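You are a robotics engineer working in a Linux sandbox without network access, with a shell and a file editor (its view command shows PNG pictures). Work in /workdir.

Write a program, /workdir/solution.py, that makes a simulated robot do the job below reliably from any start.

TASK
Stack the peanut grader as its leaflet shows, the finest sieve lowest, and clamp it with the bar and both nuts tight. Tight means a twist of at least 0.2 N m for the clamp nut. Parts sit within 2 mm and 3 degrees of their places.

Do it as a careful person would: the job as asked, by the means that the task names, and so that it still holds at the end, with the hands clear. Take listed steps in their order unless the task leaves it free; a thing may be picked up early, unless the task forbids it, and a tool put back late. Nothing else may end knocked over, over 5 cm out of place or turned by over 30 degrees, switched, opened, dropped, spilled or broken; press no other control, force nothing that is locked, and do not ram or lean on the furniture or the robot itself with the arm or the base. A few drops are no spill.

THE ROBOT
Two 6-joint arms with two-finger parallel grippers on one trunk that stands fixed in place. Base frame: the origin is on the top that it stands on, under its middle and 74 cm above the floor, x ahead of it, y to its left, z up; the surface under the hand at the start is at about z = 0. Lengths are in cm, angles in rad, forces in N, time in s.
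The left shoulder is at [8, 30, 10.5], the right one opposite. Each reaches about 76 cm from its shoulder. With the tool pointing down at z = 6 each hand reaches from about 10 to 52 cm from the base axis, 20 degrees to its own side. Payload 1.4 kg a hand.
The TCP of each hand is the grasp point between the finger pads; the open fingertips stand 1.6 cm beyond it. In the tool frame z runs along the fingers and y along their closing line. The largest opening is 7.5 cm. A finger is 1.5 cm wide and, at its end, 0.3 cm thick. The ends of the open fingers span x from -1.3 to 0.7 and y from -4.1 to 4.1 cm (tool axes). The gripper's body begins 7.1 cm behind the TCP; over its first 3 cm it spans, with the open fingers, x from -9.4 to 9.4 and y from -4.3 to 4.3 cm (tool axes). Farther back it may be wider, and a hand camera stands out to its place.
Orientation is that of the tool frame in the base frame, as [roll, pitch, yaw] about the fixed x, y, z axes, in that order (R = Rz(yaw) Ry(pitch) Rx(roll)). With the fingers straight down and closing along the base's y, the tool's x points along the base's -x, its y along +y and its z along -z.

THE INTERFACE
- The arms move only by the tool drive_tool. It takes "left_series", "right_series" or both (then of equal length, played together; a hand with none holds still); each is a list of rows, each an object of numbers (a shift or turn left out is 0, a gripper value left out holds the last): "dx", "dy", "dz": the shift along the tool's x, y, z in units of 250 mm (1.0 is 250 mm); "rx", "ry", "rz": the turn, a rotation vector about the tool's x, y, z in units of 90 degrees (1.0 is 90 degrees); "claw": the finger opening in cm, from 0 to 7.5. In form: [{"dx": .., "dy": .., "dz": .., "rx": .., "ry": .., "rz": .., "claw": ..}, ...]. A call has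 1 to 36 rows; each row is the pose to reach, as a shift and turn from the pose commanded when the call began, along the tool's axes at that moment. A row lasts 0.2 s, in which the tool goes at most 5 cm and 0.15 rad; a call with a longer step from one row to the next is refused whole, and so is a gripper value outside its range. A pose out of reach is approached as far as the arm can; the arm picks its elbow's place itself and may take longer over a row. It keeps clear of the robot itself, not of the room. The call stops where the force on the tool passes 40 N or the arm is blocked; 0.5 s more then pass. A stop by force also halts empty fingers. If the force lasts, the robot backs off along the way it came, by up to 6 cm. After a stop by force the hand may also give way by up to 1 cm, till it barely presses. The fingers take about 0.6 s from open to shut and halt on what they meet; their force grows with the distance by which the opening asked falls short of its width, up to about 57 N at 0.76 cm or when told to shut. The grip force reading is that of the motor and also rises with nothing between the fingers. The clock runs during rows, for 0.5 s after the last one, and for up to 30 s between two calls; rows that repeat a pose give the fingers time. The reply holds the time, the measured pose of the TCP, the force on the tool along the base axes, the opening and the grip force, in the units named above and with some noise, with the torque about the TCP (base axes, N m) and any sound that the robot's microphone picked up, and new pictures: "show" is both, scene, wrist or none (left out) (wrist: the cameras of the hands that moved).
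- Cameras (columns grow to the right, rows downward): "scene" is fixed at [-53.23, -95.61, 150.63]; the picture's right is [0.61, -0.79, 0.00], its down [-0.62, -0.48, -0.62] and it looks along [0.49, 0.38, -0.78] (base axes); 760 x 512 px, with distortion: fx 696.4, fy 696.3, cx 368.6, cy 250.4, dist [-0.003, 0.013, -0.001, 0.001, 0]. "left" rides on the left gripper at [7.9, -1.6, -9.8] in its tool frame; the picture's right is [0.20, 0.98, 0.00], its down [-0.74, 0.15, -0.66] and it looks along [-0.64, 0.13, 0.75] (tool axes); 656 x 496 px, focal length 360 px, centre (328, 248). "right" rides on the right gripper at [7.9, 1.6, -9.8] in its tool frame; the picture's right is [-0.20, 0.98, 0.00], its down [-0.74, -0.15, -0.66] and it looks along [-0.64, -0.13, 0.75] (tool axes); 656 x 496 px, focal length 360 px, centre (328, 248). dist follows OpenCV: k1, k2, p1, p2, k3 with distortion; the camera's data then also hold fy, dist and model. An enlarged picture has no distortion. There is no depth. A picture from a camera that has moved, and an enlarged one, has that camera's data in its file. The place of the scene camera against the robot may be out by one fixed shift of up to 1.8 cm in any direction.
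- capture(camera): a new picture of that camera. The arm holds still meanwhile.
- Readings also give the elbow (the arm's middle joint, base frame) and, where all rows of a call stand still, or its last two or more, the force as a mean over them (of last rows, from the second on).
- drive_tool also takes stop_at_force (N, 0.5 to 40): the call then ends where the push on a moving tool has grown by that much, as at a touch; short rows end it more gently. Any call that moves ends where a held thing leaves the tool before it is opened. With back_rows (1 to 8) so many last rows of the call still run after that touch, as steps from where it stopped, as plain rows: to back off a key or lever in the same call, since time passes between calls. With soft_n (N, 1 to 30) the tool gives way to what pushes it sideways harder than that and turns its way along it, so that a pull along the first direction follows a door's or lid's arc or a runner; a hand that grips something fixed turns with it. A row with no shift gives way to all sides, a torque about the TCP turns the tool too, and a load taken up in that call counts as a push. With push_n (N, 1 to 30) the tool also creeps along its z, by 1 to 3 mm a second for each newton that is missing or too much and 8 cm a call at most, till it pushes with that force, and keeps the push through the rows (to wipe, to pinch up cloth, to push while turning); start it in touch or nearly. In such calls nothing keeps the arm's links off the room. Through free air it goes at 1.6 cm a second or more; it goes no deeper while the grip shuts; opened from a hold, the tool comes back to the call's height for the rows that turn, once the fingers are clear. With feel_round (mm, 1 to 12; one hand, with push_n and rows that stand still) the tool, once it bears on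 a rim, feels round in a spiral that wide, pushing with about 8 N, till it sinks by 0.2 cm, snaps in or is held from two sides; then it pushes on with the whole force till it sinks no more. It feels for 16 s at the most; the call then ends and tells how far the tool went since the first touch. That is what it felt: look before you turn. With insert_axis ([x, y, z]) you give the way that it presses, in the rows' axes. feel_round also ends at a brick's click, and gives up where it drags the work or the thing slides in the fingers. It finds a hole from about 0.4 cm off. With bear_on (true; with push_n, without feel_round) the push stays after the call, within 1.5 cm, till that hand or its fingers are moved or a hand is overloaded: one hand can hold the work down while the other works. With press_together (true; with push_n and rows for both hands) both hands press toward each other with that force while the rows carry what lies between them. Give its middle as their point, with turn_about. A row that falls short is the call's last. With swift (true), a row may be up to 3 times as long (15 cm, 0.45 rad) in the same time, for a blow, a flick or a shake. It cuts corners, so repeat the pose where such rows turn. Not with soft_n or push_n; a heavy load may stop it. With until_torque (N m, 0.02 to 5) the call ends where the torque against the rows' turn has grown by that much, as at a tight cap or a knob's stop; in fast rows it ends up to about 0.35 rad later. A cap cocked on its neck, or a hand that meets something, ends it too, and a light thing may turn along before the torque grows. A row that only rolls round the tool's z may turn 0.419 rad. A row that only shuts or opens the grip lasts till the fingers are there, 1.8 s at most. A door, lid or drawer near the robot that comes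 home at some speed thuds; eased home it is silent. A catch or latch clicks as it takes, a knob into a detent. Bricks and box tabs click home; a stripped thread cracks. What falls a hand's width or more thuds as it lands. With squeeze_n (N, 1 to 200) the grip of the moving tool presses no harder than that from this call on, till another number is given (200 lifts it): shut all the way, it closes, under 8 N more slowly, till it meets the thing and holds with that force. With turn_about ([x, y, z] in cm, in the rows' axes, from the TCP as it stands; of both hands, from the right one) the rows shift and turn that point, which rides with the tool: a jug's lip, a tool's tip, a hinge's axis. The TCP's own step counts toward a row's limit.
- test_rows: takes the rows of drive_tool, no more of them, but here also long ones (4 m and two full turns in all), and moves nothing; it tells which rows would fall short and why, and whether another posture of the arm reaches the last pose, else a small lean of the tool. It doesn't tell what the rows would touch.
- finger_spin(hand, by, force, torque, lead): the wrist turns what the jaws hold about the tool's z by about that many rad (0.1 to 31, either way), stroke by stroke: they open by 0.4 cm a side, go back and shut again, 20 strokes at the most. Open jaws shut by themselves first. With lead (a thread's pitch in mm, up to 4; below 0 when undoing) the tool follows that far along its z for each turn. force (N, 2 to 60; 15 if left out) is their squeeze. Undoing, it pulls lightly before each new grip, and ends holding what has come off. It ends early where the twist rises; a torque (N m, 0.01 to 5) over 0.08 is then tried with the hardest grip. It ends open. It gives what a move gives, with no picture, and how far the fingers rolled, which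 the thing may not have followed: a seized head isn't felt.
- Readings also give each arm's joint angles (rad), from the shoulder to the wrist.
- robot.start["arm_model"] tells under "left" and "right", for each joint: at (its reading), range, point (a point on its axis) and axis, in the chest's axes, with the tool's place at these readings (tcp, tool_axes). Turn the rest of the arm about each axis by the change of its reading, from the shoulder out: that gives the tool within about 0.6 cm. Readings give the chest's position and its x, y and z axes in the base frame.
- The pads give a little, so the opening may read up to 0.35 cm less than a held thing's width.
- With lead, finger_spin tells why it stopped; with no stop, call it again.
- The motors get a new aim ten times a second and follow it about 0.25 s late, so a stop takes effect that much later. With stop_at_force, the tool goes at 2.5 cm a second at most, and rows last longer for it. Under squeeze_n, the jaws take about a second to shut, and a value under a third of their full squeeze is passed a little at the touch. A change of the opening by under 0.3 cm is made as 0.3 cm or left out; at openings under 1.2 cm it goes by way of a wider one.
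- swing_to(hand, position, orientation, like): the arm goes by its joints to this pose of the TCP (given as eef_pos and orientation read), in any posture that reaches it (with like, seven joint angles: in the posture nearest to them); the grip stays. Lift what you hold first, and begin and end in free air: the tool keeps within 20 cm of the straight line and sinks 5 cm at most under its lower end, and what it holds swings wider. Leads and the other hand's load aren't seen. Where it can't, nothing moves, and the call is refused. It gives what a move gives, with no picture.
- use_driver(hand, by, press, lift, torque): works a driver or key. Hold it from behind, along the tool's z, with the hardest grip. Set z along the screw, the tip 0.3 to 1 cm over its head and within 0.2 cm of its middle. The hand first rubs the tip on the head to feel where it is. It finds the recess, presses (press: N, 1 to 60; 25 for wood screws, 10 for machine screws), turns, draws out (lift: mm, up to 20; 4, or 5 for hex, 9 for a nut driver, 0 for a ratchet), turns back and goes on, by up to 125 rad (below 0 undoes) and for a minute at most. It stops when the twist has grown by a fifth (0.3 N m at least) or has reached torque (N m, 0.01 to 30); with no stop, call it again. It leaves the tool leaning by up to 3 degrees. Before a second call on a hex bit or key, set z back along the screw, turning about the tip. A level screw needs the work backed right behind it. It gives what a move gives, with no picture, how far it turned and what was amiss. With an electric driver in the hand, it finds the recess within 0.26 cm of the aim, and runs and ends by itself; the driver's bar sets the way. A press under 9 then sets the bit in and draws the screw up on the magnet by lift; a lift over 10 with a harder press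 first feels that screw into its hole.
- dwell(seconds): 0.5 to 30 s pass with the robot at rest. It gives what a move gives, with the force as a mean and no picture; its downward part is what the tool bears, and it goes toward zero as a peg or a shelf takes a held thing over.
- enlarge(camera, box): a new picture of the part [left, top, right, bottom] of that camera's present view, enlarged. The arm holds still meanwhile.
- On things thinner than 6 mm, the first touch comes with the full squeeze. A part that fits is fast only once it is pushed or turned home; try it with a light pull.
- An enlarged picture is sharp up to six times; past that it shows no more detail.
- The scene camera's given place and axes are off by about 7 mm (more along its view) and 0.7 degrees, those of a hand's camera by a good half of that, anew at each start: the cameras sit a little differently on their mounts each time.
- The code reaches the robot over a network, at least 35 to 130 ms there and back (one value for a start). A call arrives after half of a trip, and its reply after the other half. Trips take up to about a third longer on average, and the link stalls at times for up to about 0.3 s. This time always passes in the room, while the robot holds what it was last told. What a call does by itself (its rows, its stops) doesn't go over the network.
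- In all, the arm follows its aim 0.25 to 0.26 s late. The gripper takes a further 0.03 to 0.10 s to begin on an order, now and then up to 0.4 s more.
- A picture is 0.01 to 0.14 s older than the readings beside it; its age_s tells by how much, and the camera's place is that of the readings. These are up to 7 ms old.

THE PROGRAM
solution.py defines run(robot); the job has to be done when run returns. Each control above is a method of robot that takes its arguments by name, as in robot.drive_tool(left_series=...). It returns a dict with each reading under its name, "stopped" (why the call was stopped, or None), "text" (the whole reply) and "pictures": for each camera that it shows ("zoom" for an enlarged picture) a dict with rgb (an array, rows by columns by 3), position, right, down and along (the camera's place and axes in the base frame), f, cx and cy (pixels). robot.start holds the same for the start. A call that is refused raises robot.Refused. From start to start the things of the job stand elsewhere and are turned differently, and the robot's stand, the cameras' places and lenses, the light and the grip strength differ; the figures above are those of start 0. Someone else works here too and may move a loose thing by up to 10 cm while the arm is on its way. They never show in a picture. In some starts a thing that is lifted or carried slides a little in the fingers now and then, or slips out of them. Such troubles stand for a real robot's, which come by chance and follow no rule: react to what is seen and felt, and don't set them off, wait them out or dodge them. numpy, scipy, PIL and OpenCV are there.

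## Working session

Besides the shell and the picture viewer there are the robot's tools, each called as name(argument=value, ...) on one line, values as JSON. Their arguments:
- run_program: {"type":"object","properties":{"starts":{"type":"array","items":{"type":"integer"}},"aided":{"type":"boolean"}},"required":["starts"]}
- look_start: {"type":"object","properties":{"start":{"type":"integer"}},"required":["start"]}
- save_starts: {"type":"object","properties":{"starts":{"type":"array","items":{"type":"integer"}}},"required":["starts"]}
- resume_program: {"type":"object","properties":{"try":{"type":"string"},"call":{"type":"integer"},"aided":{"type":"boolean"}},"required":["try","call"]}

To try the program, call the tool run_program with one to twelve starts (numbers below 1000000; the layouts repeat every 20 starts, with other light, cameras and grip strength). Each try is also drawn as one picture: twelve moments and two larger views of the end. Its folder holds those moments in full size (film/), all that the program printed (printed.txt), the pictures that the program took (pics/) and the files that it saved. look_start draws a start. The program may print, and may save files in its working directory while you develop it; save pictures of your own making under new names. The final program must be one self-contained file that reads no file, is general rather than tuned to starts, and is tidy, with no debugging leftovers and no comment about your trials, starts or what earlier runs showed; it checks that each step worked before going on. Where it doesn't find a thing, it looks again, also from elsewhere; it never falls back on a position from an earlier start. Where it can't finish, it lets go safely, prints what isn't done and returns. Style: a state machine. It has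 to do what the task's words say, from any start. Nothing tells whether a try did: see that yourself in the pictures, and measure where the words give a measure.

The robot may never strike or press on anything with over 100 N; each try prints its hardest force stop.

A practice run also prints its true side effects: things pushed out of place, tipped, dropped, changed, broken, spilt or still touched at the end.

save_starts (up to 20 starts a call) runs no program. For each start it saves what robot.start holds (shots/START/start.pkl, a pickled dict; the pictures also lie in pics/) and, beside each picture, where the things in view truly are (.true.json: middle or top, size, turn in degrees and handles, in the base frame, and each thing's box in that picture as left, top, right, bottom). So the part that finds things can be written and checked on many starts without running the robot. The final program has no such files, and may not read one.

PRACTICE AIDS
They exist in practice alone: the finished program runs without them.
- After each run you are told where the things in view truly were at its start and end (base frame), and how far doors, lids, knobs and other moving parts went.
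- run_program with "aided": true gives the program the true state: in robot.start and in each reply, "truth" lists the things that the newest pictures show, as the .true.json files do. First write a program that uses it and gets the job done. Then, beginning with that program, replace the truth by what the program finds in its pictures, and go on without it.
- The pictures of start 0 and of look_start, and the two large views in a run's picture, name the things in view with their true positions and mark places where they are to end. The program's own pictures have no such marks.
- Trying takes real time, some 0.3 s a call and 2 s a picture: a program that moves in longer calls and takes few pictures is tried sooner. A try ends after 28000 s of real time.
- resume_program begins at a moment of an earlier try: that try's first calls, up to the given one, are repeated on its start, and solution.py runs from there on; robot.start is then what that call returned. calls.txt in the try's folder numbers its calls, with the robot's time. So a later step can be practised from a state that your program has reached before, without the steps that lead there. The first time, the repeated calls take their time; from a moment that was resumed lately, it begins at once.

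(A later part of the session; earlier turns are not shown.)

```bash
cd /workdir && cat src/70_eyes*
```

```text
# ---------------------------------------------------------------------------------------------------
# Finding and measuring things

VIEWS = 3


def is_sound(fit, matched=0.45, seen=0.2):
    return fit.matched > matched and fit.seen > seen and fit.evidence > 0.55 * fit.seen and not fit.mistaken


def is_there(fit, seen=0.2, matched=0.72):
    """Whether a thing is where it was expected; if its edges fit well, colours that it mirrors do not count against it."""
    is_sharp = fit.matched > matched and fit.seen > seen and fit.sharpness > 0.4 * fit.seen
    return is_sound(fit, seen=seen) or is_sharp and not fit.mistaken


def best_of(fits):
    return max((fit for fit in fits if fit is not None), key=lambda fit: fit.merit, default=None)


def closest_of(fits):
    return max(fits, key=lambda fit: fit.closeness)


class Eyes:
    """Keeps the world's things up to date from the three cameras."""

    def __init__(self, robot, world):
        self.robot, self.world = robot, world
        self.calibration = Calibration(world)
        picture = robot.start["pictures"]["scene"]
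        self.scene_camera, self.scene_gains = camera_pose(picture), white_balance(picture["rgb"])

    def without_robot(self, shot):
        """Blank the arms in a shot; a hand's own gripper is blanked already."""
        for arm in self.world.arms.values():
            links, gripper = arm_balls(arm.hand, arm.joints + arm.offsets, arm.opening)
            shot.blank_balls(links if arm is shot.arm else np.vstack([links, gripper]))
        return shot

    def overview(self, count=2):
        """The work area from the scene camera, put together from count by count enlarged pictures."""
        whole = self.robot.start["pictures"]["scene"]
        size = np.array(whole["rgb"].shape[1::-1])
        middle, half = self.area()
        corners = np.column_stack(grid(*np.transpose([middle - half, middle + half]), [0, 5]))
        pixels = np.clip(Shot(whole, self.scene_camera, self.scene_gains).pixels(corners), 0, size)
        span = size * np.clip((np.ptp(pixels, axis=0) / size).max(), 0.4, 1)
        first, tile = np.clip((pixels.min(0) + pixels.max(0) - span) / 2, 0, size - span), span / count
        tiles = [[self.robot.enlarge(camera="scene", box=np.r_[corner, corner + tile].tolist())["pictures"]["zoom"]
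                  for corner in (first + tile * [column, row] for column in range(count))] for row in range(count)]
        rgb = np.vstack([np.hstack([picture["rgb"] for picture in row]) for row in tiles])
        return self.without_robot(Shot(tiles[0][0] | {"rgb": rgb}, self.scene_camera, self.scene_gains))

    def area(self):
        """The middle and the half sides of the rectangle in which things may lie."""
        if "board" not in self.world.things:
            return WORK_MIDDLE, WORK_HALF
        return np.array([WORK_MIDDLE[0], self.world.things["board"][1, 3]]), np.array([WORK_HALF[0], 49.0])

    def recall(self, shots):
        """The shots, with their cameras where the calibration now puts them."""
        for shot in shots:
            shot.camera = self.calibration.camera(shot, self.calibration.state)
        return shots

    def calibrate_mount(self, arm, picture):
        shapes = {"fingers": finger_shape(arm.opening)}
        shot = arm.shot(picture, masked=False)
        fit = locate(shot, {"fingers": arm.tool}, ["fingers"], spread(0.45, 0.45, 0.7, 0.7), shapes=shapes)
        if fit.matched > 0.5:
            self.calibration.observe(shot, lambda state: self.calibration.tool(shot, state), fit)
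            self.calibration.keep()

    def find_stand(self, shots):
        """Find the stand anywhere in the shots, and learn from all that show it."""
        fits = {}
        for shot in shots:
            guesses = scan([shot], "stand", WORK_MIDDLE + [4, 0], (14, 35), BOARD_TOP, 3)
            fits[shot] = best_of(self.fit_stand(shot, {"stand": guess}) for guess in guesses)
        shots = sorted((shot for shot in shots if fits[shot] is not None), key=lambda shot: -fits[shot].merit)
        if not shots or not is_sound(fits[shots[0]], 0.55, 0.4):
            raise Trouble("the stand is not in sight")
        frame = fits[shots[0]].frame
        self.world.things["stand"] = flat(*frame[:2, 3], BOARD_TOP, bearing(frame[:3, 0]))
        self.calibration.reset_stand(frame, 5.0, 8 * DEG)
        for shot in shots:
            if is_sound(fits[shot], 0.55, 0.3):
                self.calibrate_by(*self.recall([shot]))

    def fit_stand(self, shot, scene):
        """Fit the stand, with what is built on it, from a rough guess."""
        names, fits = list(scene), []
        for doubt in (spread(1.5, 1.2, 2.5, 5), spread(0.7, 0.7, 2, 3)):
            fits.append(locate(shot, scene | self.carried(shot.arm), names, doubt))
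            scene = {name: fits[-1].frame @ inverse(scene["stand"]) @ scene[name] for name in names}
        return best_of(fits)

    def see_stand(self, shot, bare):
        """Fit the stand, bare or with what is built on it, where it is expected."""
        scene = self.world.things | self.carried(shot.arm)
        names = [name for name in ["stand"] + self.world.built * (not bare)
                 if name not in NUTS and shot.shows(apply(scene[name], SHAPES[name].edges[0][:, :3])).mean() > 0.2]
        if "stand" not in names:
            scene["posts"], names = scene.pop("stand"), ["posts"] + names
        doubt = 2 * self.calibration.doubt(shot) + spread(0.1, 0.05, 0.2, 0.4)
        fit = locate(shot, scene, names, doubt)
        if fit.matched < 0.7 and fit.seen > 0.2:
            wider = locate(shot, scene, names, 4 * doubt)
            return wider if wider.closeness > fit.closeness + 0.1 and wider.matched > max(fit.matched, 0.55) else fit
        return fit

    def seek_stand(self, shot, may_have_moved):
        """Look for the stand all round the place where it was thought to be."""
        things, calibration = self.world.things, self.calibration
        stand, fits = things["stand"], []
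        for guess in [stand] + scan([shot], "stand", stand[:2, 3], (14, 14), BOARD_TOP):
            guess = flat(*guess[:3, 3], bearing(stand[:3, 0]) + wrap(offset(stand, guess)[5], np.pi))
            fits.append(self.fit_stand(shot, {name: guess @ inverse(stand) @ things[name] for name in ["stand"] + self.world.built}))
        fit = best_of(fits)
        if not is_sound(fit, 0.55):
            return None
        step = offset(stand, fit.frame)
        if step @ np.linalg.solve(calibration.doubt(shot) + fit.covariance, step) > 30:
            if not (may_have_moved and is_sound(fit, 0.6, 0.3)):
                return None
            calibration.reset_stand(fit.frame, 3.0, 5 * DEG)
        return fit

    def calibrate_by(self, shot):
        """Learn from a shot only if it shows the stand plainly and about where it is expected; gives whether it does."""
        fit = self.see_stand(shot, bare=True)
        if not is_sound(fit, 0.58, 0.35):
            fit = self.seek_stand(shot, may_have_moved=False)
        if fit is None or not is_sound(fit, 0.58, 0.35):
            return False
        self.calibration.observe(shot, self.calibration.stand, fit)
        return True

    def learn_stand(self, shot, seek=True, bare=False):
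        """Take the stand from a hand camera's shot; gives its pose as that shot shows it, or None."""
        fit = self.see_stand(shot, bare)
        if not is_there(fit, 0.1, 0.52):
            fit = self.seek_stand(shot, may_have_moved=True) if seek or fit.seen > 0.35 else None
        if fit is None:
            return None
        arm, mount = shot.arm, shot.arm.mount
        self.calibration.observe(shot, self.calibration.stand, fit)
        if arm.load is not None:
            arm.load.frame = arm.mount @ inverse(mount) @ arm.load.frame
        old, shot.camera = shot.camera, self.calibration.camera(shot, self.calibration.state)
        return shot.camera @ inverse(old) @ fit.frame

    def find_board(self, shots):
        """Find the board under the stand, and fit it in one shot after another."""
        things = self.world.things
        guesses = scan(self.recall(shots), "board", things["stand"][:2, 3], (14, 21), 0.0, 1)
        if not guesses:
            raise Trouble("the board is not in sight")
        things["board"], doubt = guesses[0], spread(1.5, 0.01, 0.01, 1.5)
        for shot in shots[::-1]:
            fit = locate(shot, things, ["board"], doubt + spread(0.2, 0.15, 0.15, 0.3))
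            if is_sound(fit, 0.4, 0.03):
                things["board"], doubt = flat(*fit.frame[:2, 3], 0, bearing(fit.frame[:3, 0])), fit.covariance

    def align_scene_camera(self, shot):
        """Correct the scene camera's pose by board and stand, which the hands have measured; gives whether that worked."""
        for doubt in (spread(1.5, 1.5, 0.9, 0.9), spread(0.6, 0.6, 0.3, 0.3)):
            fit = locate(shot, self.world.things, ["board", "stand"], doubt, shot.camera)
            if is_sound(fit, 0.3):
                self.scene_camera = shot.camera = shot.camera @ inverse(fit.frame) @ shot.camera
        return is_sound(fit, 0.3)

    @staticmethod
    def carried(arm):
        return {} if arm.load is None else {arm.load.name: arm.tool @ arm.load.frame}

    def resting(self, name, frame, doubt=1.5):
        """The poses in which a thing may lie at about this place: flat, or leaning on the board's edge."""
        shape, board = SHAPES[name], self.world.things["board"]
        gap = edge_gap(board, frame[:3, 3])
        overlap = (edge_gap(board, apply(frame, shape.balls[:, :3])) + shape.balls[:, 3]).max()
        x, y, yaw = *frame[:2, 3], bearing(frame[:3, 0])
        poses = [flat(x, y, BOARD_TOP if gap > -1 else 0, yaw)]
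        if overlap > -0.3 * doubt and gap < doubt and name not in NUTS:
            within = apply(inverse(board), frame[:3, 3])[:2]
            axis = (BOARD_HALF - np.abs(within)).argmin()
            out = board[:3, axis] * np.sign(within[axis])
            out = out if shape.round else frame[:3, 0] * np.sign(out @ frame[:3, 0])
            poses.append(pose(upright(UP + out / shape.radius) @ turn(2, yaw), [x, y, 0.95]))
        return poses

    def verify(self, name, frame, shots, doubt):
        """Fit a guess in the shots that show it best; the scores are those of all these shots together."""
        shape, scene = SHAPES[name], self.world.things
        clear = {shot: clarity(shot, apply(frame, shape.balls[:, :3])).mean() for shot in shots}
        views = sorted((shot for shot in shots if clear[shot] > 0.05), key=lambda shot: -clear[shot])[:VIEWS]
        fits = []
        for shot in views[:1] + views:
            pivot = pose(frame[:3, :3], centre_of(name, frame))
            fit = locate(shot, scene | {name: frame}, [name], doubt, pivot, rough=True)
            fit.frame = fit.frame @ inverse(pivot) @ frame
            if not fits or is_sound(fit) and fit.merit > best_of(fits).merit:
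                frame = fit.frame
            fits.append(fit)
            doubt = np.minimum(doubt, spread(0.2 + 0.04 * shape.radius, 0.3, 4, 4))
        if not fits:
            return Fit(np.zeros(6), doubt, frame=frame)
        best, shares = best_of(fits[1:]), np.array([fit.seen for fit in fits[1:]]) + 1e-6
        matched = np.average([fit.matched for fit in fits[1:]], weights=shares)
        evidence = sum(fit.evidence for fit in fits[1:]) / shares.sum() * shares.max()
        mistaken = np.average([fit.mistaken for fit in fits[1:]], weights=shares) > 0.4
        return replace(best, evidence=evidence, matched=matched, seen=shares.max(), mistaken=mistaken)

    def search(self, name, shots, middle, half, heights=None):
        """The best fit of a loose part that lies flat, or in any way at one of some heights; or None."""
        shape = SHAPES[name]
        if heights is None:
            guesses = [(frame, spread(0.2 + 0.1 * shape.radius, 0.2, 1 + 3 * (slant(frame) > 0), 0.01 if shape.round else 4))
                       for guess in scan(shots, name, middle, half, 0.0, 6, world=self.world) for frame in self.resting(name, guess)]
        else:
            guesses = [(frame, spread(0.2 * shape.radius, 0.2 * shape.radius, 10, 10))
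                       for z in heights for frame in scan(shots, name, middle, half, z, 10, True, self.world)]
        fits = [self.verify(name, frame, shots, doubt) for frame, doubt in guesses]
        least = 0.5 if heights is None or name in NUTS else 0.6
        fits = [fit for fit in fits if is_sound(fit, least, 0.3) and fit.evidence > 1.05 * fit.seen
                and self.world.is_open(name, fit.frame) and (name in NUTS or slant(fit.frame) < TUMBLED)]
        return max(fits, key=lambda fit: fit.merit / (fit.seen + 0.3), default=None)

    def spot(self, name, shots, middle, half, heights=(0.0,)):
        """Search shots for a loose part and note its place; gives whether it was found."""
        self.world.things.pop(name, None)
        fit = self.search(name, shots, middle, half)
        if fit is None or name in NUTS and fit.matched < 0.68:
            fit = best_of([fit, self.search(name, shots, middle, half, heights)])
        if fit is not None:
            self.world.things[name] = fit.frame
        return fit is not None

    def review(self, shot):
        """Follow up loose parts that the shot no longer shows in their places; gives whether any had moved."""
        things, moved = self.world.things, False
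        for name in PARTS:
            if name in self.world.built or name not in things or things[name][2, 3] > 2 * BOARD_TOP:
                continue
            old = locate(shot, things, [name], spread(0.7, 0.3, 1, 0.01 if SHAPES[name].round else 3), rough=True)
            if old.seen > 0.5 and not is_sound(old, 0.6):
                new = self.search(name, [shot], things[name][:2, 3], (14, 14))
                if new is not None and is_sound(new, 0.6) and new.merit > old.merit + 0.6:
                    things[name], moved = new.frame, True
        return moved

    @staticmethod
    def shows_boss(shot, nut):
        """Whether a shot can tell on which side a nut has its boss: not from low down, nor along the nut's axis."""
        ray = shot.camera[:3, 3] - nut[:3, 3]
        return ray[2] > np.sin(20 * DEG) * norm(ray) and abs(ray @ nut[:3, 2]) < np.cos(25 * DEG) * norm(ray)

    def measure(self, name, shot):
        """A close look at a part before it is gripped; gives whether it is there."""
        things, shape = self.world.things, SHAPES[name]
        frame = things[name]
        yaw = 0.01 if shape.round and slant(frame) < TUMBLED else 4

        def near(guess):
            return locate(shot, things | {name: guess}, [name], spread(0.7, 0.3, 1 if slant(guess) < 2 * DEG else 4, yaw))

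        fit = near(frame)
        if frame[2, 3] < 2 * BOARD_TOP and slant(frame) < TUMBLED and edge_gap(things["board"], frame[:3, 3]) < shape.radius + 1:
            rests = self.resting(name, fit.frame, 0.6) if is_sound(fit, 0.55) else self.resting(name, frame)
            plausible = [fit] if slant(fit.frame) < 4 * DEG or len(rests) > 1 else []
            fit = best_of([near(rest) for rest in rests] + plausible)
        is_plain = is_sound(fit, 0.55, 0.4) or name == "bar" and is_sound(fit, 0.75, 0.25)
        if not is_plain:
            fit = best_of([fit, locate(shot, things, [name], spread(1.3, 0.8, 7, yaw))])
        if name in NUTS and not is_sound(fit, 0.8, 0.4):
            fit = best_of([fit, self.search(name, [shot], frame[:2, 3], (7, 7), [0.0])])
        if name in NUTS:
            other, doubt = near(overturned(fit.frame)), 0.03 if self.shows_boss(shot, fit.frame) else 1.0
            if is_sound(other, 0.45, 0.3):
                fit = max(fit, other, key=lambda fit: fit.closeness + doubt * fit.frame[:3, 2] @ frame[:3, 2])
        if not (is_plain or is_sound(fit, 0.45, 0.3)):
            return False
        things[name] = fit.frame
        return True

    def measure_closely(self, name, shot):
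        """Correct a nut's distance from an enlarged picture. Its knurls can pass for a smaller outline, so near fits count more."""
        things = self.world.things
        centre = centre_of(name, things[name])
        close, ray = shot.arm.close_up(shot, centre), centre - shot.camera[:3, 3]
        guesses = shifted(things[name], np.outer([0.4, 0, -0.4, -0.8, -1.2], ray / norm(ray)))
        fits = [locate(close, things | {name: guess}, [name], spread(0.12, 0.12, 2, 0.01), shapes=CLOSE_SHAPES) for guess in guesses]
        fit = max(fits, key=lambda fit: fit.closeness - 0.25 * close.depth(fit.frame[:3, 3]))
        if is_there(fit):
            things[name] = fit.frame

    def in_hand(self, arm, shot):
        """Measure how the load lies in the fingers, an upright nut in an enlarged picture; gives whether it was seen there."""
        name, frame = arm.load.name, arm.tool @ arm.load.frame
        if name in NUTS and slant(frame) < TUMBLED:
            if self.fit_load(arm, arm.close_up(shot, centre_of(name, frame)), CLOSE_SHAPES, {2: 0.75, 4: 0.75, 7: 0.65}):
                return True
        slips = {0.3: 0.88} if arm.load.measured else {}
        return self.fit_load(arm, shot, SHAPES, slips | {1: 0.8, 2: 0.8, 4: 0.65, 5: 0.65, 6: 0.65, 7: 0.65})

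    def fit_load(self, arm, shot, shapes, slips):
        """Fit the load, allowing for more and more slip; slips gives, for each scale of it, the match that is enough."""
        name = arm.load.name
        tool = shot.camera @ inverse(arm.mount)
        frame = tool @ clamped(arm.load)
        grip = pose(frame[:3, :3], apply(tool, np.array([0, 0, 0.8])))
        axes = np.kron(np.eye(2), tool[:3, :3])
        fits = []

        def end_on(fit):
            """Seen end on, the bar's edges fall onto each other and match far too well."""
            eye = apply(inverse(fit.frame @ inverse(grip) @ frame), shot.camera[:3, 3])
            return name == "bar" and -0.4 < eye[2] < BAR_HEIGHT + 0.4

        for scale, enough in slips.items():
            slide = 0.1 if name == "bar" or name in NUTS else 0.15
            slack = np.array([slide, 0.02, slide, 0.4 * DEG, 2 * DEG, 0.4 * DEG]) * scale + [0, 0.02, 0, 0.4 * DEG, 0, 0.4 * DEG]
            fits.append(locate(shot, self.world.things | {name: frame}, [name], axes @ np.diag(slack ** 2) @ axes.T, grip, shapes))
            fit = max(fits, key=lambda fit: fit.closeness - 0.3 * norm(fit.step[:3]) - end_on(fit))
            if is_there(fit) and fit.matched > enough:
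                break
        if is_there(fit):
            arm.load = Load(name, inverse(tool) @ fit.frame @ inverse(grip) @ frame, True)
        return is_there(fit)

    def placed(self, name, shot, stand, expected):
        """A part's pose on the stand, in the stand's axes, from a shot that shows the stand at that pose; or None."""
        change = stand @ inverse(self.world.things["stand"])
        scene = {other: change @ frame for other, frame in self.world.things.items()} | {name: stand @ expected}
        yaw = 0.01 if SHAPES[name].round else 2
        fit = locate(shot, scene, [name], spread(0.2, 0.2, 1.5, yaw))
        if not is_sound(fit, 0.7):
            fit = closest_of([fit, locate(shot, scene, [name], spread(0.6, 0.6, 5, 3 * yaw))])
        return inverse(stand) @ fit.frame if is_there(fit) else None
```

```bash
cd /workdir && cat src/80_job.py
```

```text
# ---------------------------------------------------------------------------------------------------
# The job, as a state machine: each state is a method that gives the next state

NESTING, NEST_PLAY = RING_HEIGHT - SKIRT, 0.11
NUT_SEAT, BAR_HOVER = SHOULDER + BAR_HEIGHT, 1.6
NUT_AIMS = (0.0, 0.0, 0.35, -0.35, 0.6)
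FIRST_TOUCH, NUT_SQUEEZES = 5, (30, 42, SQUEEZE)
SLIP_TWIST, TIGHT_TWIST, LEAST_TWIST = 0.16, 0.36, 0.27
MOST_TROUBLES, MOST_SETBACKS, MOST_STROKES = 30, 20, 280
WIDTHS = {"lid": (2.2, 3.0), "bar": (1.9, 2.7), **{name: (2.2, 3.1) for name in NUTS},
          **{name: (0.12, 0.9) for name in STACK[:-1]}}


@dataclass
class Spin:
    """How the turning of a nut stands.

    Idles are the twists read at the ends of easy strokes; drift is how the nut seems to move along a stroke.
    """
    stroke: Stroke
    idles: list = None
    nut: np.ndarray = None
    drift: np.ndarray = None
    count: int = 0
    slips: int = 0


class Job:
    def __init__(self, robot):
        self.robot = robot
        commands = {}
        self.world = World({hand: Arm(robot, hand, commands) for hand in SIDE})
        self.eyes = Eyes(robot, self.world)
        self.shots = []
        self.name = None
        self.plan = None
        self.tight = []
        self.setbacks = {}
        self.stops = {}
        self.failures = []
        self.calibrated = False
        self.target = None
        self.trouble = None
        self.troubles = 0
        self.last_seen = None
        self.spin = None
        self.strokes = 0

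    def work(self):
        state = self.lift_hands
        while state is not None:
            try:
                state = state()
            except (Trouble, self.robot.Refused) as trouble:
                self.trouble, state = trouble, self.recover

    # ----- shared moves

    def travel(self, arm, goal, want=2.5):
        self.make_way(arm)
        arm.follow(self.world.route(arm, goal, want))

    def is_parked(self, arm):
        return norm(offset(arm.tool, rest_pose(self.world, arm))[:3]) < 6

    def park(self, arm):
        if not self.is_parked(arm):
            arm.follow(self.world.route(arm, rest_pose(self.world, arm), 3.0))

    def park_both(self):
        for arm in sorted(self.world.arms.values(), key=lambda arm: abs(arm.tool[1, 3])):
            self.park(arm)

    def make_way(self, arm):
        for other in self.world.arms.values():
            if other is not arm:
                self.park(other)

    def view(self, arm, target, nearest, farthest, merit):
        """Take a picture of a point from the pose that merit likes best; None if the arm can't see it."""
        self.make_way(arm)
        tools = view_poses(self.world, arm, target, nearest, farthest, arm.opening)
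        if len(tools) == 0:
            return None
        self.travel(arm, tools[np.argmax(merit(tools))], 3.0)
        return self.eyes.without_robot(arm.look())

    def sweep(self, middle, half, count, shots=(), z=BOARD_TOP):
        """Pictures of a rectangle from the hands' cameras that make up for what the shots at hand lack."""
        places = vector(*grid(*(np.linspace(centre - reach, centre + reach, 15) for centre, reach in zip(middle, half))), z)
        self.park_both()
        taken = []
        for arm, tool in plan_sweep(self.world, places, shots, count):
            self.travel(arm, tool, 3.0)
            taken.append(self.eyes.without_robot(arm.look()))
        return taken

    # ----- getting to know the place

    def lift_hands(self):
        """Raise the hands straight up till they are above the posts; they turn and lean as the wrists' ranges need it."""
        for arm in self.world.arms.values():
            self.eyes.calibrate_mount(arm, self.robot.start["pictures"][arm.hand])
            x, y, z, heading, lean, roll = to_params(arm.tool)
            heights = np.linspace(z, max(z, 28.0), 12)
            headings = heading + ramp(heights, 13, 25) * wrap(bearing(arm.tool[:3, 3] - arm_base(arm.hand)) - heading)
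            arm.open(2.0)
            arm.follow(from_params(vector(x, y, heights, headings, np.maximum(lean, (heights - 13) * 2.5 * DEG), roll)))
        return self.survey

    def survey(self):
        """Look round from above for the stand and the board, trusting nothing that an earlier look has shown."""
        self.park_both()
        self.world.things.clear()
        self.eyes.calibration.restart()
        self.shots = self.sweep(WORK_MIDDLE, (13, 42), 6)
        self.eyes.find_stand(self.shots)
        self.eyes.find_board(self.shots)
        return self.calibrate

    def calibrate(self):
        """Let each hand's camera see the stand from several sides, till its joint offsets are known."""
        things = self.world.things
        for arm in self.world.arms.values():
            used = []

            def merit(tools):
                joints = joints_for(arm.hand, tools)
                fresh = np.min([norm(joints - old) for old in used] + [np.full(len(tools), 1.3)], axis=0)
                return fresh - 0.15 * norm(joints - arm.joints) - 9 * (len(used) < 1) * (tools[:, 2, 3] < 24)

            for _ in range(9):
                shot = self.view(arm, things["stand"][:3, 3] + 4 * UP, 22, 38, merit)
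                if shot is not None and self.eyes.calibrate_by(shot):
                    used.append(shot.joints)
                    self.shots.append(shot)
                if len(used) == 4:
                    break
            else:
                raise Trouble(f"the {arm.hand} camera does not find the stand")
        self.calibrated = True
        return self.take_stock

    def take_stock(self):
        """Find the board exactly, and every part, in the pictures so far and in some that fill their gaps."""
        eyes = self.eyes
        shots = eyes.recall(self.shots)
        shots += self.sweep(self.world.things["board"][:2, 3] - [4, 0], BOARD_HALF[::-1] + 5, 6, shots)
        self.park_both()
        eyes.find_board(shots)
        eyes.align_scene_camera(eyes.overview())
        for name in SIEVES + ("lid", "pan", "bar") + NUTS:
            eyes.spot(name, shots, *eyes.area())
        self.shots = []
        return self.choose

    # ----- picking a part up

    def choose(self):
        """Take up the first piece of the job that is not done yet."""
        for self.name in PARTS:
            if self.name not in self.world.built:
                self.park_both()
                self.eyes.review(self.eyes.overview(1))
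                return self.reach if self.name in self.world.things else self.find
            if self.name in NUTS and self.name not in self.tight:
                return self.take_nut
        return self.finish

    def find(self):
        """Look for the part round the place where it was last, on top of the stack, then everywhere."""
        world, eyes, name = self.world, self.eyes, self.name
        self.park_both()
        world.things.pop(name, None)
        areas = [(*eyes.area(), 10, BOARD_TOP, [0.0, 2.0])]
        if self.last_seen is not None:
            areas.insert(0, (self.last_seen[:2], (14, 14), 3, BOARD_TOP, [0.0, 2.0]))
        for top in [part for part in world.built if part not in NUTS][-1:]:
            x, y, z = world.things[top][:3, 3]
            heights = [z - BOARD_TOP + above for above in [SHAPES[top].height] + [1.0] * (top == "lid")]
            was_there = self.last_seen is not None and self.last_seen[2] > z and norm(self.last_seen[:2] - [x, y]) < 10
            areas.insert(0 if was_there else 1, ((x, y), (7, 7), 3, z + SHAPES[top].height, heights))
        self.last_seen, shots = None, []
        for middle, half, count, z, heights in areas:
            shots += self.sweep(middle, half, count, shots, z)
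            for other in PARTS if z == BOARD_TOP else ():
                if other not in world.things and other != name:
                    eyes.spot(other, shots, middle, half)
            if eyes.spot(name, shots, middle, half, heights):
                return self.reach
        world.empty_places = []
        raise Trouble(f"the {name} is nowhere to be seen")

    def seats(self):
        """The poses in which the part may end, in the stand's axes."""
        things, name = self.world.things, self.name
        if name in STACK:
            level = STACK.index(name)
            below = apply(inverse(things["stand"]), things[STACK[level - 1] if level else "stand"][:3, 3])
            return [flat(*nearest_within(np.zeros(2), below[:2], 0.8 * NEST_PLAY), PLATE_TOP + NESTING * level)]
        if name == "bar":
            return [flat(0, 0, SHOULDER)]
        taken = [apply(inverse(things["stand"]), things[nut][:3, 3])[0] for nut in NUTS if nut in self.world.built]
        return [flat(x, 0, NUT_SEAT) for x in (POST_X, -POST_X) if all(x * other < 0 for other in taken)]

    def grip(self):
        plan = self.plan
        frame, heading = self.world.things[plan.name], plan.heading
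        if slant(frame) > TUMBLED:
            return tumbled_grip(frame, heading, plan.lean)
        if plan.name == "bar":
            headings = headings_for("bar", frame, 5)
            heading = headings[np.abs(wrap(headings - heading)).argmin()]
        return grip_pose(plan.name, frame, heading, plan.lean, plan.side)

    def lies_as(self, thought, tolerance):
        frame = self.world.things[self.name]
        return norm(frame[:3, 3] - thought[:3, 3]) < tolerance and frame[:3, 2] @ thought[:3, 2] > np.cos(20 * DEG)

    def reach(self):
        """Choose a grip, go above it and look whether the part lies as thought."""
        world, name = self.world, self.name
        stand, thought = world.things["stand"], world.things[name]
        self.park_both()
        world.things[name] = shifted(thought, world.sinking(name) * UP)
        if slant(thought) < TUMBLED:
            toll = 0.3 + 0.25 * self.stops.get(name, 0) ** 2
            plan = plan_transfer(world, name, [stand @ seat for seat in self.seats()], toll, self.failures)
        elif name in NUTS:
            plan = plan_righting(world, name)
        else:
            raise Trouble(f"the {name} has fallen over")
        self.plan, plan.goal = plan, inverse(stand) @ plan.goal
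        plan.arm.open(grip_opening(name))
        self.travel(plan.arm, shifted(self.grip(), descent(name, plan.lean)[0]))
        shot = plan.arm.look()
        if not self.eyes.measure(name, shot):
            world.empty_places.append((name, centre_of(name, thought)))
            self.note_setback()
            return self.reach if self.eyes.spot(name, [shot], thought[:2, 3], (14, 14)) else self.find
        self.eyes.review(shot)
        way_in = shifted(self.grip(), descent(name, plan.lean) + world.sinking(name) * UP)
        rooms = world.clearance(plan.arm, way_in, grip_opening(name), touch=world.bearers(world.things[name]) | {name})
        if not self.lies_as(thought, 1.5) or rooms.min() < 0:
            self.note_setback()
            return self.reach
        return self.grasp

    def grasp(self):
        """Close the fingers on the part, lift it and see how it lies in them."""
        world, name, arm = self.world, self.name, self.plan.arm
        thought, above = world.things[name], shifted(self.grip(), descent(name, self.plan.lean)[1])
        arm.line(above)
        arm.settle(above, 0.15, 2)
        shot = arm.look()
        if not self.eyes.measure(name, shot):
            raise Trouble(f"the {name} has moved")
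        if not self.lies_as(thought, 1.0):
            self.note_setback()
            return self.reach
        if name in NUTS and slant(world.things[name]) < TUMBLED:
            self.eyes.measure_closely(name, shot)
        grip = self.grip()
        arm.follow(through(arm.tool, shifted(grip, np.outer([2.4, 0.3, 0], UP)), 0.8))
        arm.shut(NUT_SQUEEZES[0] if name in NUTS else SQUEEZE)
        if not self.holds(arm):
            raise Trouble(f"the fingers missed the {name}")
        arm.load = Load(name, inverse(grip) @ world.things.pop(name))
        arm.line(shifted(arm.tool, (HOVER - 2) * UP))
        if not (self.holds(arm) and self.eyes.in_hand(arm, arm.look())):
            raise Trouble(f"the {name} is not in the hand")
        return self.carry

    def holds(self, arm):
        least, most = WIDTHS[self.name]
        return least < arm.opening < most

    # ----- putting it in its place

    def seat_tool(self, stand):
        return tool_for(self.plan.arm.load, stand @ self.plan.goal, self.plan.hold)

    def sight(self, sure=True):
        """Measure load and stand in one picture; gives the step from the load to its goal."""
        arm = self.plan.arm
        shot = arm.look()
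        if not (self.holds(arm) and self.eyes.in_hand(arm, shot)):
            raise Trouble(f"the {self.name} is not in the hand")
        stand = self.eyes.learn_stand(shot, sure)
        if stand is None and sure:
            raise Trouble("the stand is out of sight")
        self.target = self.seat_tool(self.world.things["stand"] if stand is None else stand)
        return offset(arm.tool @ arm.load.frame, self.target @ arm.load.frame)

    def carry(self):
        """Bring the part to where its way in begins."""
        world, plan, arm = self.world, self.plan, self.plan.arm
        stand = world.things["stand"]
        goal = stand @ plan.goal
        way = goal[:3, 3] - (arm.tool @ arm.load.frame)[:3, 3]
        if plan.final and plan.name in STACK and norm(way[:2]) < 1.5 and way[2] > -5:
            plan.hold = inverse(goal) @ shifted(arm.tool, way)
            return self.align
        if plan.final and plan.name in NUTS:
            stroke = best_stroke(world, [arm], [plan.lean], shifted(goal, UP))
            self.spin, plan.hold = Spin(stroke), inverse(goal) @ stroke.tools(goal)[0]
        self.target = self.seat_tool(stand)
        shifts = approach(plan.name, arm.hand, self.target, plan.side, stand) if plan.final else np.outer([2.5, 0], UP)
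        if plan.name in NUTS and world.clearance(arm, shifted(self.target, shifts[:1]), arm.opening, arm.load) < -0.5:
            raise Trouble(f"the {plan.name} lies badly in the fingers")
        self.travel(arm, shifted(self.target, shifts[0]), 2.0)
        if not plan.final and plan.goal[2, 3] < SHOULDER / 2:
            return self.set_down
        self.sight(sure=False)
        if plan.final and plan.name in STACK:
            arm.line(shifted(self.target, shifts[1]))
            self.sight(sure=False)
            arm.follow(through(arm.tool, shifted(self.target, shifts[2:-2]), 1.5))
        return self.align

    def gap(self):
        """How far above its goal the load first meets something."""
        if not self.plan.final:
            return 0.0
        return COLLAR if self.name == "pan" else SKIRT if self.name in STACK else POST_TOP - self.plan.goal[2, 3]

    def standing(self, error):
        """How far above its goal the load's highest side stands, given the step that would take it there."""
        return min(SHAPES[self.name].radius, POST_X) * norm(error[3:5]) - error[2]
< truncated lines 330-422 >
...        arm.line(shifted(self.target, np.r_[-beyond_play, height]), 0.2, free=False)
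            error = self.sight(sure=False)
            if self.standing(error) > height + 0.9:
                return self.feel_for_studs
        arm.relax()
        return self.release

    def feel_for_studs(self):
        """Press on a bar that has not dropped onto the studs, and feel round with it."""
        error = self.sight(sure=False)
        for _ in range(2):
            if self.astray(error) > 0.7 or norm(error[3:5]) > 9 * DEG:
                break
            self.plan.arm.feel_round(10)
            self.eyes.calibration.loosen(0.1, 0.6 * DEG)
            error = self.sight(sure=False)
            if self.astray(error) < 0.9 and (-error[2] < 0.6 or self.standing(error) < 1.2):
                return self.release
        return self.try_again(error)

    def set_down(self):
        self.plan.arm.line(shifted(self.target, -0.4 * UP), 0.6, free=False)
        self.plan.arm.relax()
        return self.release

    def open_hand(self, arm):
        arm.open(release_opening(self.name))
        if arm.load is not None:
            self.world.things[arm.load.name], arm.load = arm.tool @ arm.load.frame, None

    def let_go(self, arm):
        """Open the fingers and lift them off the part."""
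        self.open_hand(arm)
        arm.line(shifted(arm.tool, RETREAT * UP), 1.0)

    def release(self):
        """Let go. A part that was only put down on its way is measured for the next grip."""
        world, plan, name = self.world, self.plan, self.name
        self.let_go(plan.arm)
        if plan.final:
            return self.inspect
        self.stops[name] = self.stops.get(name, 0) + 1
        if slant(plan.goal) > 0.01:
            self.note_setback()
            if slant(plan.goal) < ON_ITS_SIDE:
                world.things[name] = flat(*centre_of(name, world.things[name])[:2], BOARD_TOP)
        self.last_seen = world.things[name][:3, 3]
        return self.reach if self.eyes.measure(name, plan.arm.look()) else self.find

    def nearest_seat(self, frame):
        """The part's seat nearest to a pose, in the stand's axes and as high as a nut may stand; and how far off it is."""
        within = inverse(self.world.things["stand"]) @ frame
        lying, across = within[:3, 3], 2 * POST_X * abs(within[1, 0]) * (self.name == "bar")
        x, _, z = min((seat[:3, 3] for seat in self.seats()), key=lambda place: norm(place - lying))
        seat = flat(x, 0, np.clip(lying[2], z, POST_TOP)) if self.name in NUTS else flat(0, 0, z)
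        return seat, norm(seat[:3, 3] - lying) + across

    def look_down(self, arm, seat):
        """The part's pose near a seat, in the stand's axes, as a picture from above shows it; or None."""
        stand, shape = self.world.things["stand"], SHAPES[self.name]
        top = apply(stand @ seat, shape.height * UP)
        marks = np.vstack([apply(stand @ seat, shape.balls[:, :3]), apply(stand, np.vstack(SHAPES["stand"].edges)[::5, :3])])

        def merit(tools):
            cameras = tools @ arm.mount
            rays = cameras[:, :3, 3] - top
            shown = clarity(arm.shot(self.robot.start["pictures"][arm.hand]), marks, cameras).mean(1)
            return 2 * shown + rays[:, 2] / norm(rays) - 0.02 * norm(rays) - 0.15 * norm(joints_for(arm.hand, tools) - arm.joints)

        shot = self.view(arm, top, *((15, 24) if self.name in NUTS else (20, 32)), merit)
        seen = None if shot is None else self.eyes.learn_stand(shot, bare=self.name not in NUTS)
        return None if seen is None else self.eyes.placed(self.name, shot, seen, seat)

    def inspect(self):
        """Look from above how the part sits, with both hands if in doubt; one that sits well counts as built."""
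        world, name = self.world, self.name
        seat, _ = self.nearest_seat(world.things[name])
        play = min(0.35, 0.16 + 0.015 * self.setbacks.get(name, 0)) if name in STACK[1:] else 0.7 if name in NUTS else 0.35
        errors = []
        for arm in sorted(world.arms.values(), key=self.is_parked):
            found = self.look_down(arm, seat)
            if found is None:
                continue
            errors.append(offset(seat, pose(upright(found[:3, 2]), found[:3, 3])))
            error = np.mean(errors, axis=0)
            if name in NUTS:
                sits = -0.3 < seat[2, 3] + error[2] - NUT_SEAT < POST_TOP - NUT_SEAT + 0.2 and norm(error[3:]) < 10 * DEG
            else:
                sits = abs(error[2]) < 0.3 and norm(error[3:]) < 2.3 * DEG
            if sits and norm(error[:2]) < play:
                self.note_seated(shifted(seat, error[:3] * [1, 1, name in NUTS]))
                world.built.append(name)
                return self.choose
        self.note_setback()
        if not errors:
            self.last_seen = world.things[name][:3, 3]
            return self.find
        if sits and norm(error[:2]) < len(STACK) * NEST_PLAY:
            self.note_seated(shifted(seat, error[:3] * [1, 1, 0]))
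        world.things[name] = world.things["stand"] @ nudged(seat, error)
        return self.reach

    def note_seated(self, frame):
        """Note a part's pose, given in the stand's axes; the rings under it can lie only so far off it."""
        things, name = self.world.things, self.name
        things[name] = things["stand"] @ frame
        for under in self.world.built[::-1] if name in STACK else ():
            place = nearest_within(things[under][:2, 3], things[name][:2, 3], NEST_PLAY + 0.03)
            things[under], name = flat(*place, things[under][2, 3]), under

    def note_setback(self):
        self.setbacks[self.name] = self.setbacks.get(self.name, 0) + 1
        if self.setbacks[self.name] > MOST_SETBACKS:
            raise Trouble(f"the {self.name} gave too much trouble")

    # ----- the nuts

    def nut_aim(self):
        """After two misses a nut is aimed a little beyond or before its stud, as the picture tells distances least well."""
        ahead = self.target[:3, 2] * [1, 1, 0]
        return NUT_AIMS[self.plan.troubles] * ahead / norm(ahead)

    def start_nut(self):
        """Press the nut onto the stud's tip and, if it sinks onto it, give it its first stroke."""
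        arm, stroke = self.plan.arm, self.spin.stroke
        angles, aim = np.arange(0, stroke.last - stroke.first, -4 * DEG), self.nut_aim()
        pressed = shifted(self.target, (self.gap() - 0.6) * UP + aim)
        arm.line(pressed, 0.2, free=False)
        arm.follow(orbit(pressed, pressed @ arm.load.frame, angles[:4]), free=False)
        self.eyes.calibration.loosen(0.05, 0.3 * DEG)
        error = self.sight()
        if not 0.17 < self.gap() + error[2] < 0.54 or norm(error[:2] + aim[:2] / 2) > 0.6:
            return self.try_again(error)
        arm.follow(orbit(shifted(arm.tool, -0.3 * UP), arm.tool @ arm.load.frame, angles[:-3]), free=False)
        arm.relax()
        return self.release

    def see_nut(self, arm):
        """The nut's pose on its stud as this hand's camera shows it; a nut that has come off is a trouble."""
        world, name = self.world, self.name
        shot = arm.look()
        stand = self.eyes.learn_stand(shot)
        if stand is None:
            raise Trouble("the stand is out of sight")
        x, _, height = apply(inverse(world.things["stand"]), world.things[name][:3, 3])
        found = self.eyes.placed(name, shot, stand, flat(np.sign(x) * POST_X, 0, height))
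        if found is None or norm(found[:2, 3] - [np.sign(x) * POST_X, 0]) > 1.2:
            world.built.remove(name)
            raise Trouble(f"the {name} is not on its stud")
        seat = flat(np.sign(x) * POST_X, 0, max(NUT_SEAT, found[2, 3]))
        world.things[name] = world.things["stand"] @ seat
        return stand @ seat

    def take_nut(self):
        """Bring the open fingers round the nut and go through a stroke with them, to learn its idle twist."""
        world = self.world
        self.park_both()
        stroke = best_stroke(world, world.arms.values(), LEANS[3:], world.things[self.name])
        arm = stroke.arm
        arm.open(release_opening(self.name))
        self.travel(arm, shifted(stroke.tools(world.things[self.name])[0], 2.5 * UP), 2.0)
        arm.follow(through(arm.tool, shifted(stroke.tools(self.see_nut(arm))[0], np.outer([2, RAISED], UP)), 0.8))
        at_first = self.see_nut(arm)
        arm.follow(shifted(stroke.tools(at_first), RAISED * UP))
        idle = arm.twist
        at_last = self.see_nut(arm)
        self.spin = Spin(stroke, [idle], at_first, at_last[:3, 3] - at_first[:3, 3])
        arm.follow(way_back(stroke.tools(at_first)))
        return self.turn_nut

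    def turn_nut(self):
        """One stroke. Near the seat it goes in pieces, with a harder grip after each slip, till the twist is enough.

        The fingers first close slowly, as a jolt of the stand would shift the loose stack.
        """
        spin, arm = self.spin, self.spin.stroke.arm
        self.strokes, spin.count = self.strokes + 1, spin.count + 1
        if self.strokes > MOST_STROKES:
            self.trouble = f"the {self.name} does not get tight"
            return self.finish
        if spin.count % 3 == 0:
            spin.nut = self.see_nut(arm)
        standing, tools = self.world.things[self.name][2, 3] - BOARD_TOP - NUT_SEAT, spin.stroke.tools(spin.nut)
        tools = shifted(tools, np.outer(np.linspace(0, 1, len(tools)), spin.drift))
        pressed = shifted(tools, -min(0.45, 0.15 + 0.03 * spin.count) * (standing > 0.6) * UP)
        arm.settle(tools[0], 0.15, 3)
        arm.shut(FIRST_TOUCH)
        tight, done = False, 0
        while done < len(tools) and not tight:
            if done == 0 or 0 < spin.slips < len(NUT_SQUEEZES):
                arm.shut(NUT_SQUEEZES[min(spin.slips, len(NUT_SQUEEZES) - 1)])
            if not self.holds(arm):
                raise Trouble(f"the fingers missed the {self.name}")
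            piece = pressed[done:] if standing > 0.25 else pressed[done:done + 3]
            arm.follow(piece, free=False)
            done, twist = done + len(piece), arm.twist - np.median(spin.idles)
            spin.slips += twist > SLIP_TWIST
            tight = twist > (TIGHT_TWIST if spin.slips < len(NUT_SQUEEZES) + 3 else LEAST_TWIST)
        if twist < SLIP_TWIST:
            spin.idles.append(arm.twist)
        arm.relax()
        arm.open(release_opening(self.name))
        self.eyes.calibration.loosen(0.03, 0.2 * DEG)
        if not tight:
            arm.follow(way_back(tools))
            return self.turn_nut
        self.see_nut(arm)
        if self.world.things[self.name][2, 3] - BOARD_TOP - NUT_SEAT > 0.2:
            raise Trouble(f"the {self.name} binds above its seat")
        self.tight.append(self.name)
        arm.line(shifted(arm.tool, 2.5 * UP))
        return self.choose

    # ----- troubles, and the end

    def recover(self):
        """After a trouble, go on with what is still held, or clear the hands and look for the part anew."""
        world, name = self.world, self.name
        self.troubles += 1
        if self.troubles > MOST_TROUBLES:
            return self.finish if self.troubles < MOST_TROUBLES + 3 else self.report
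        if not self.calibrated:
            return self.survey
        if name is None:
            return self.take_stock
        self.eyes.calibration.loosen(0.3, 2 * DEG)
        for arm in world.arms.values():
            if arm.load is not None and self.holds(arm):
                self.plan.troubles += 1
                self.rise(arm)
                if self.plan.troubles < 3 and self.eyes.in_hand(arm, arm.look()):
                    return self.carry
                self.failures += [self.plan] * 2
                self.put_down(arm)
            elif arm.load is not None or not self.is_parked(arm):
                lost = arm.load is not None
                self.failures += [self.plan] if self.plan is not None and not lost else []
                self.open_hand(arm)
                if lost and self.nearest_seat(world.things[name])[1] > 4:
                    self.last_seen = world.things.pop(name)[:3, 3]
                self.rise(arm)
        if name in world.built or name not in world.things:
            return self.choose
        if self.nearest_seat(world.things[name])[1] < 4:
            return self.inspect
        self.last_seen = world.things[name][:3, 3]
        return self.reach if self.troubles % 2 else self.find

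    def rise(self, arm):
        """Lift the hand by as much as there is room for."""
        tools = shifted(arm.tool, np.outer(np.arange(0, 4.1, 0.5), UP))
        rooms = self.world.clearance(arm, tools, arm.opening, arm.load)
        count = np.argmin(np.r_[rooms >= min(rooms[0] - 0.3, 0.5), False])
        arm.follow(tools[:count:2], free=False)

    def put_down(self, arm):
        """Set the load down where there is most room for it and for the hand; a nut, if need be, not upright."""
        world, load = self.world, arm.load
        turns = flat(0, 0, 0, np.linspace(0, 2 * np.pi, 24 if SHAPES[load.name].round else 2, endpoint=False))
        options = []
        if load.name not in NUTS or slant(arm.tool @ load.frame) < TUMBLED:
            stops = stops_for(world, load.name) + [world.things["stand"] @ self.plan.goal] * (not self.plan.final)
            options += [(stop, turns, 0.0) for stop in stops]
        for fingers in (arm.tool[:3, :3], leaning(0.0, 40 * DEG)) if load.name in NUTS else ():
            held = pose(fingers @ load.frame[:3, :3], np.zeros(3))
            lying = turns @ shifted(held, -bottom_of(load.name, held) * UP)
            options += [(spot, lying, 1.8) for spot in free_spots(world, load.name, 10)]
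        tools = np.array([stop @ poses @ inverse(load.frame) for stop, poses, _ in options])
        merits = []
        for (stop, _, toll), poses in zip(options, tools):
            rooms = world.clearance(arm, shifted(poses[:, None], DESCENT), release_opening(load.name), touch=world.bearers(stop))
            merits.append(np.minimum(rooms.min(-1), 2.5) - toll - 0.01 * norm(poses[:, :3, 3] - arm.tool[:3, 3]))
        tool = tools.reshape(-1, 4, 4)[np.argmax(merits)]
        self.travel(arm, shifted(tool, 3.5 * UP), 2.0)
        arm.line(shifted(tool, -0.2 * UP), 0.6, free=False)
        arm.relax()
        self.let_go(arm)

    def finish(self):
        """Put down whatever is still held and take the hands clear."""
        for arm in self.world.arms.values():
            if arm.load is not None:
                self.put_down(arm)
        self.park_both()
        return self.report

    def report(self):
        undone = [f"the {name} is not in its place" for name in PARTS if name not in self.world.built]
        undone += [f"the {name} is not tight" for name in NUTS if name not in self.tight]
        print(f"Not done ({self.trouble}): {'; '.join(undone)}." if undone else "The grader is stacked and clamped.")
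```

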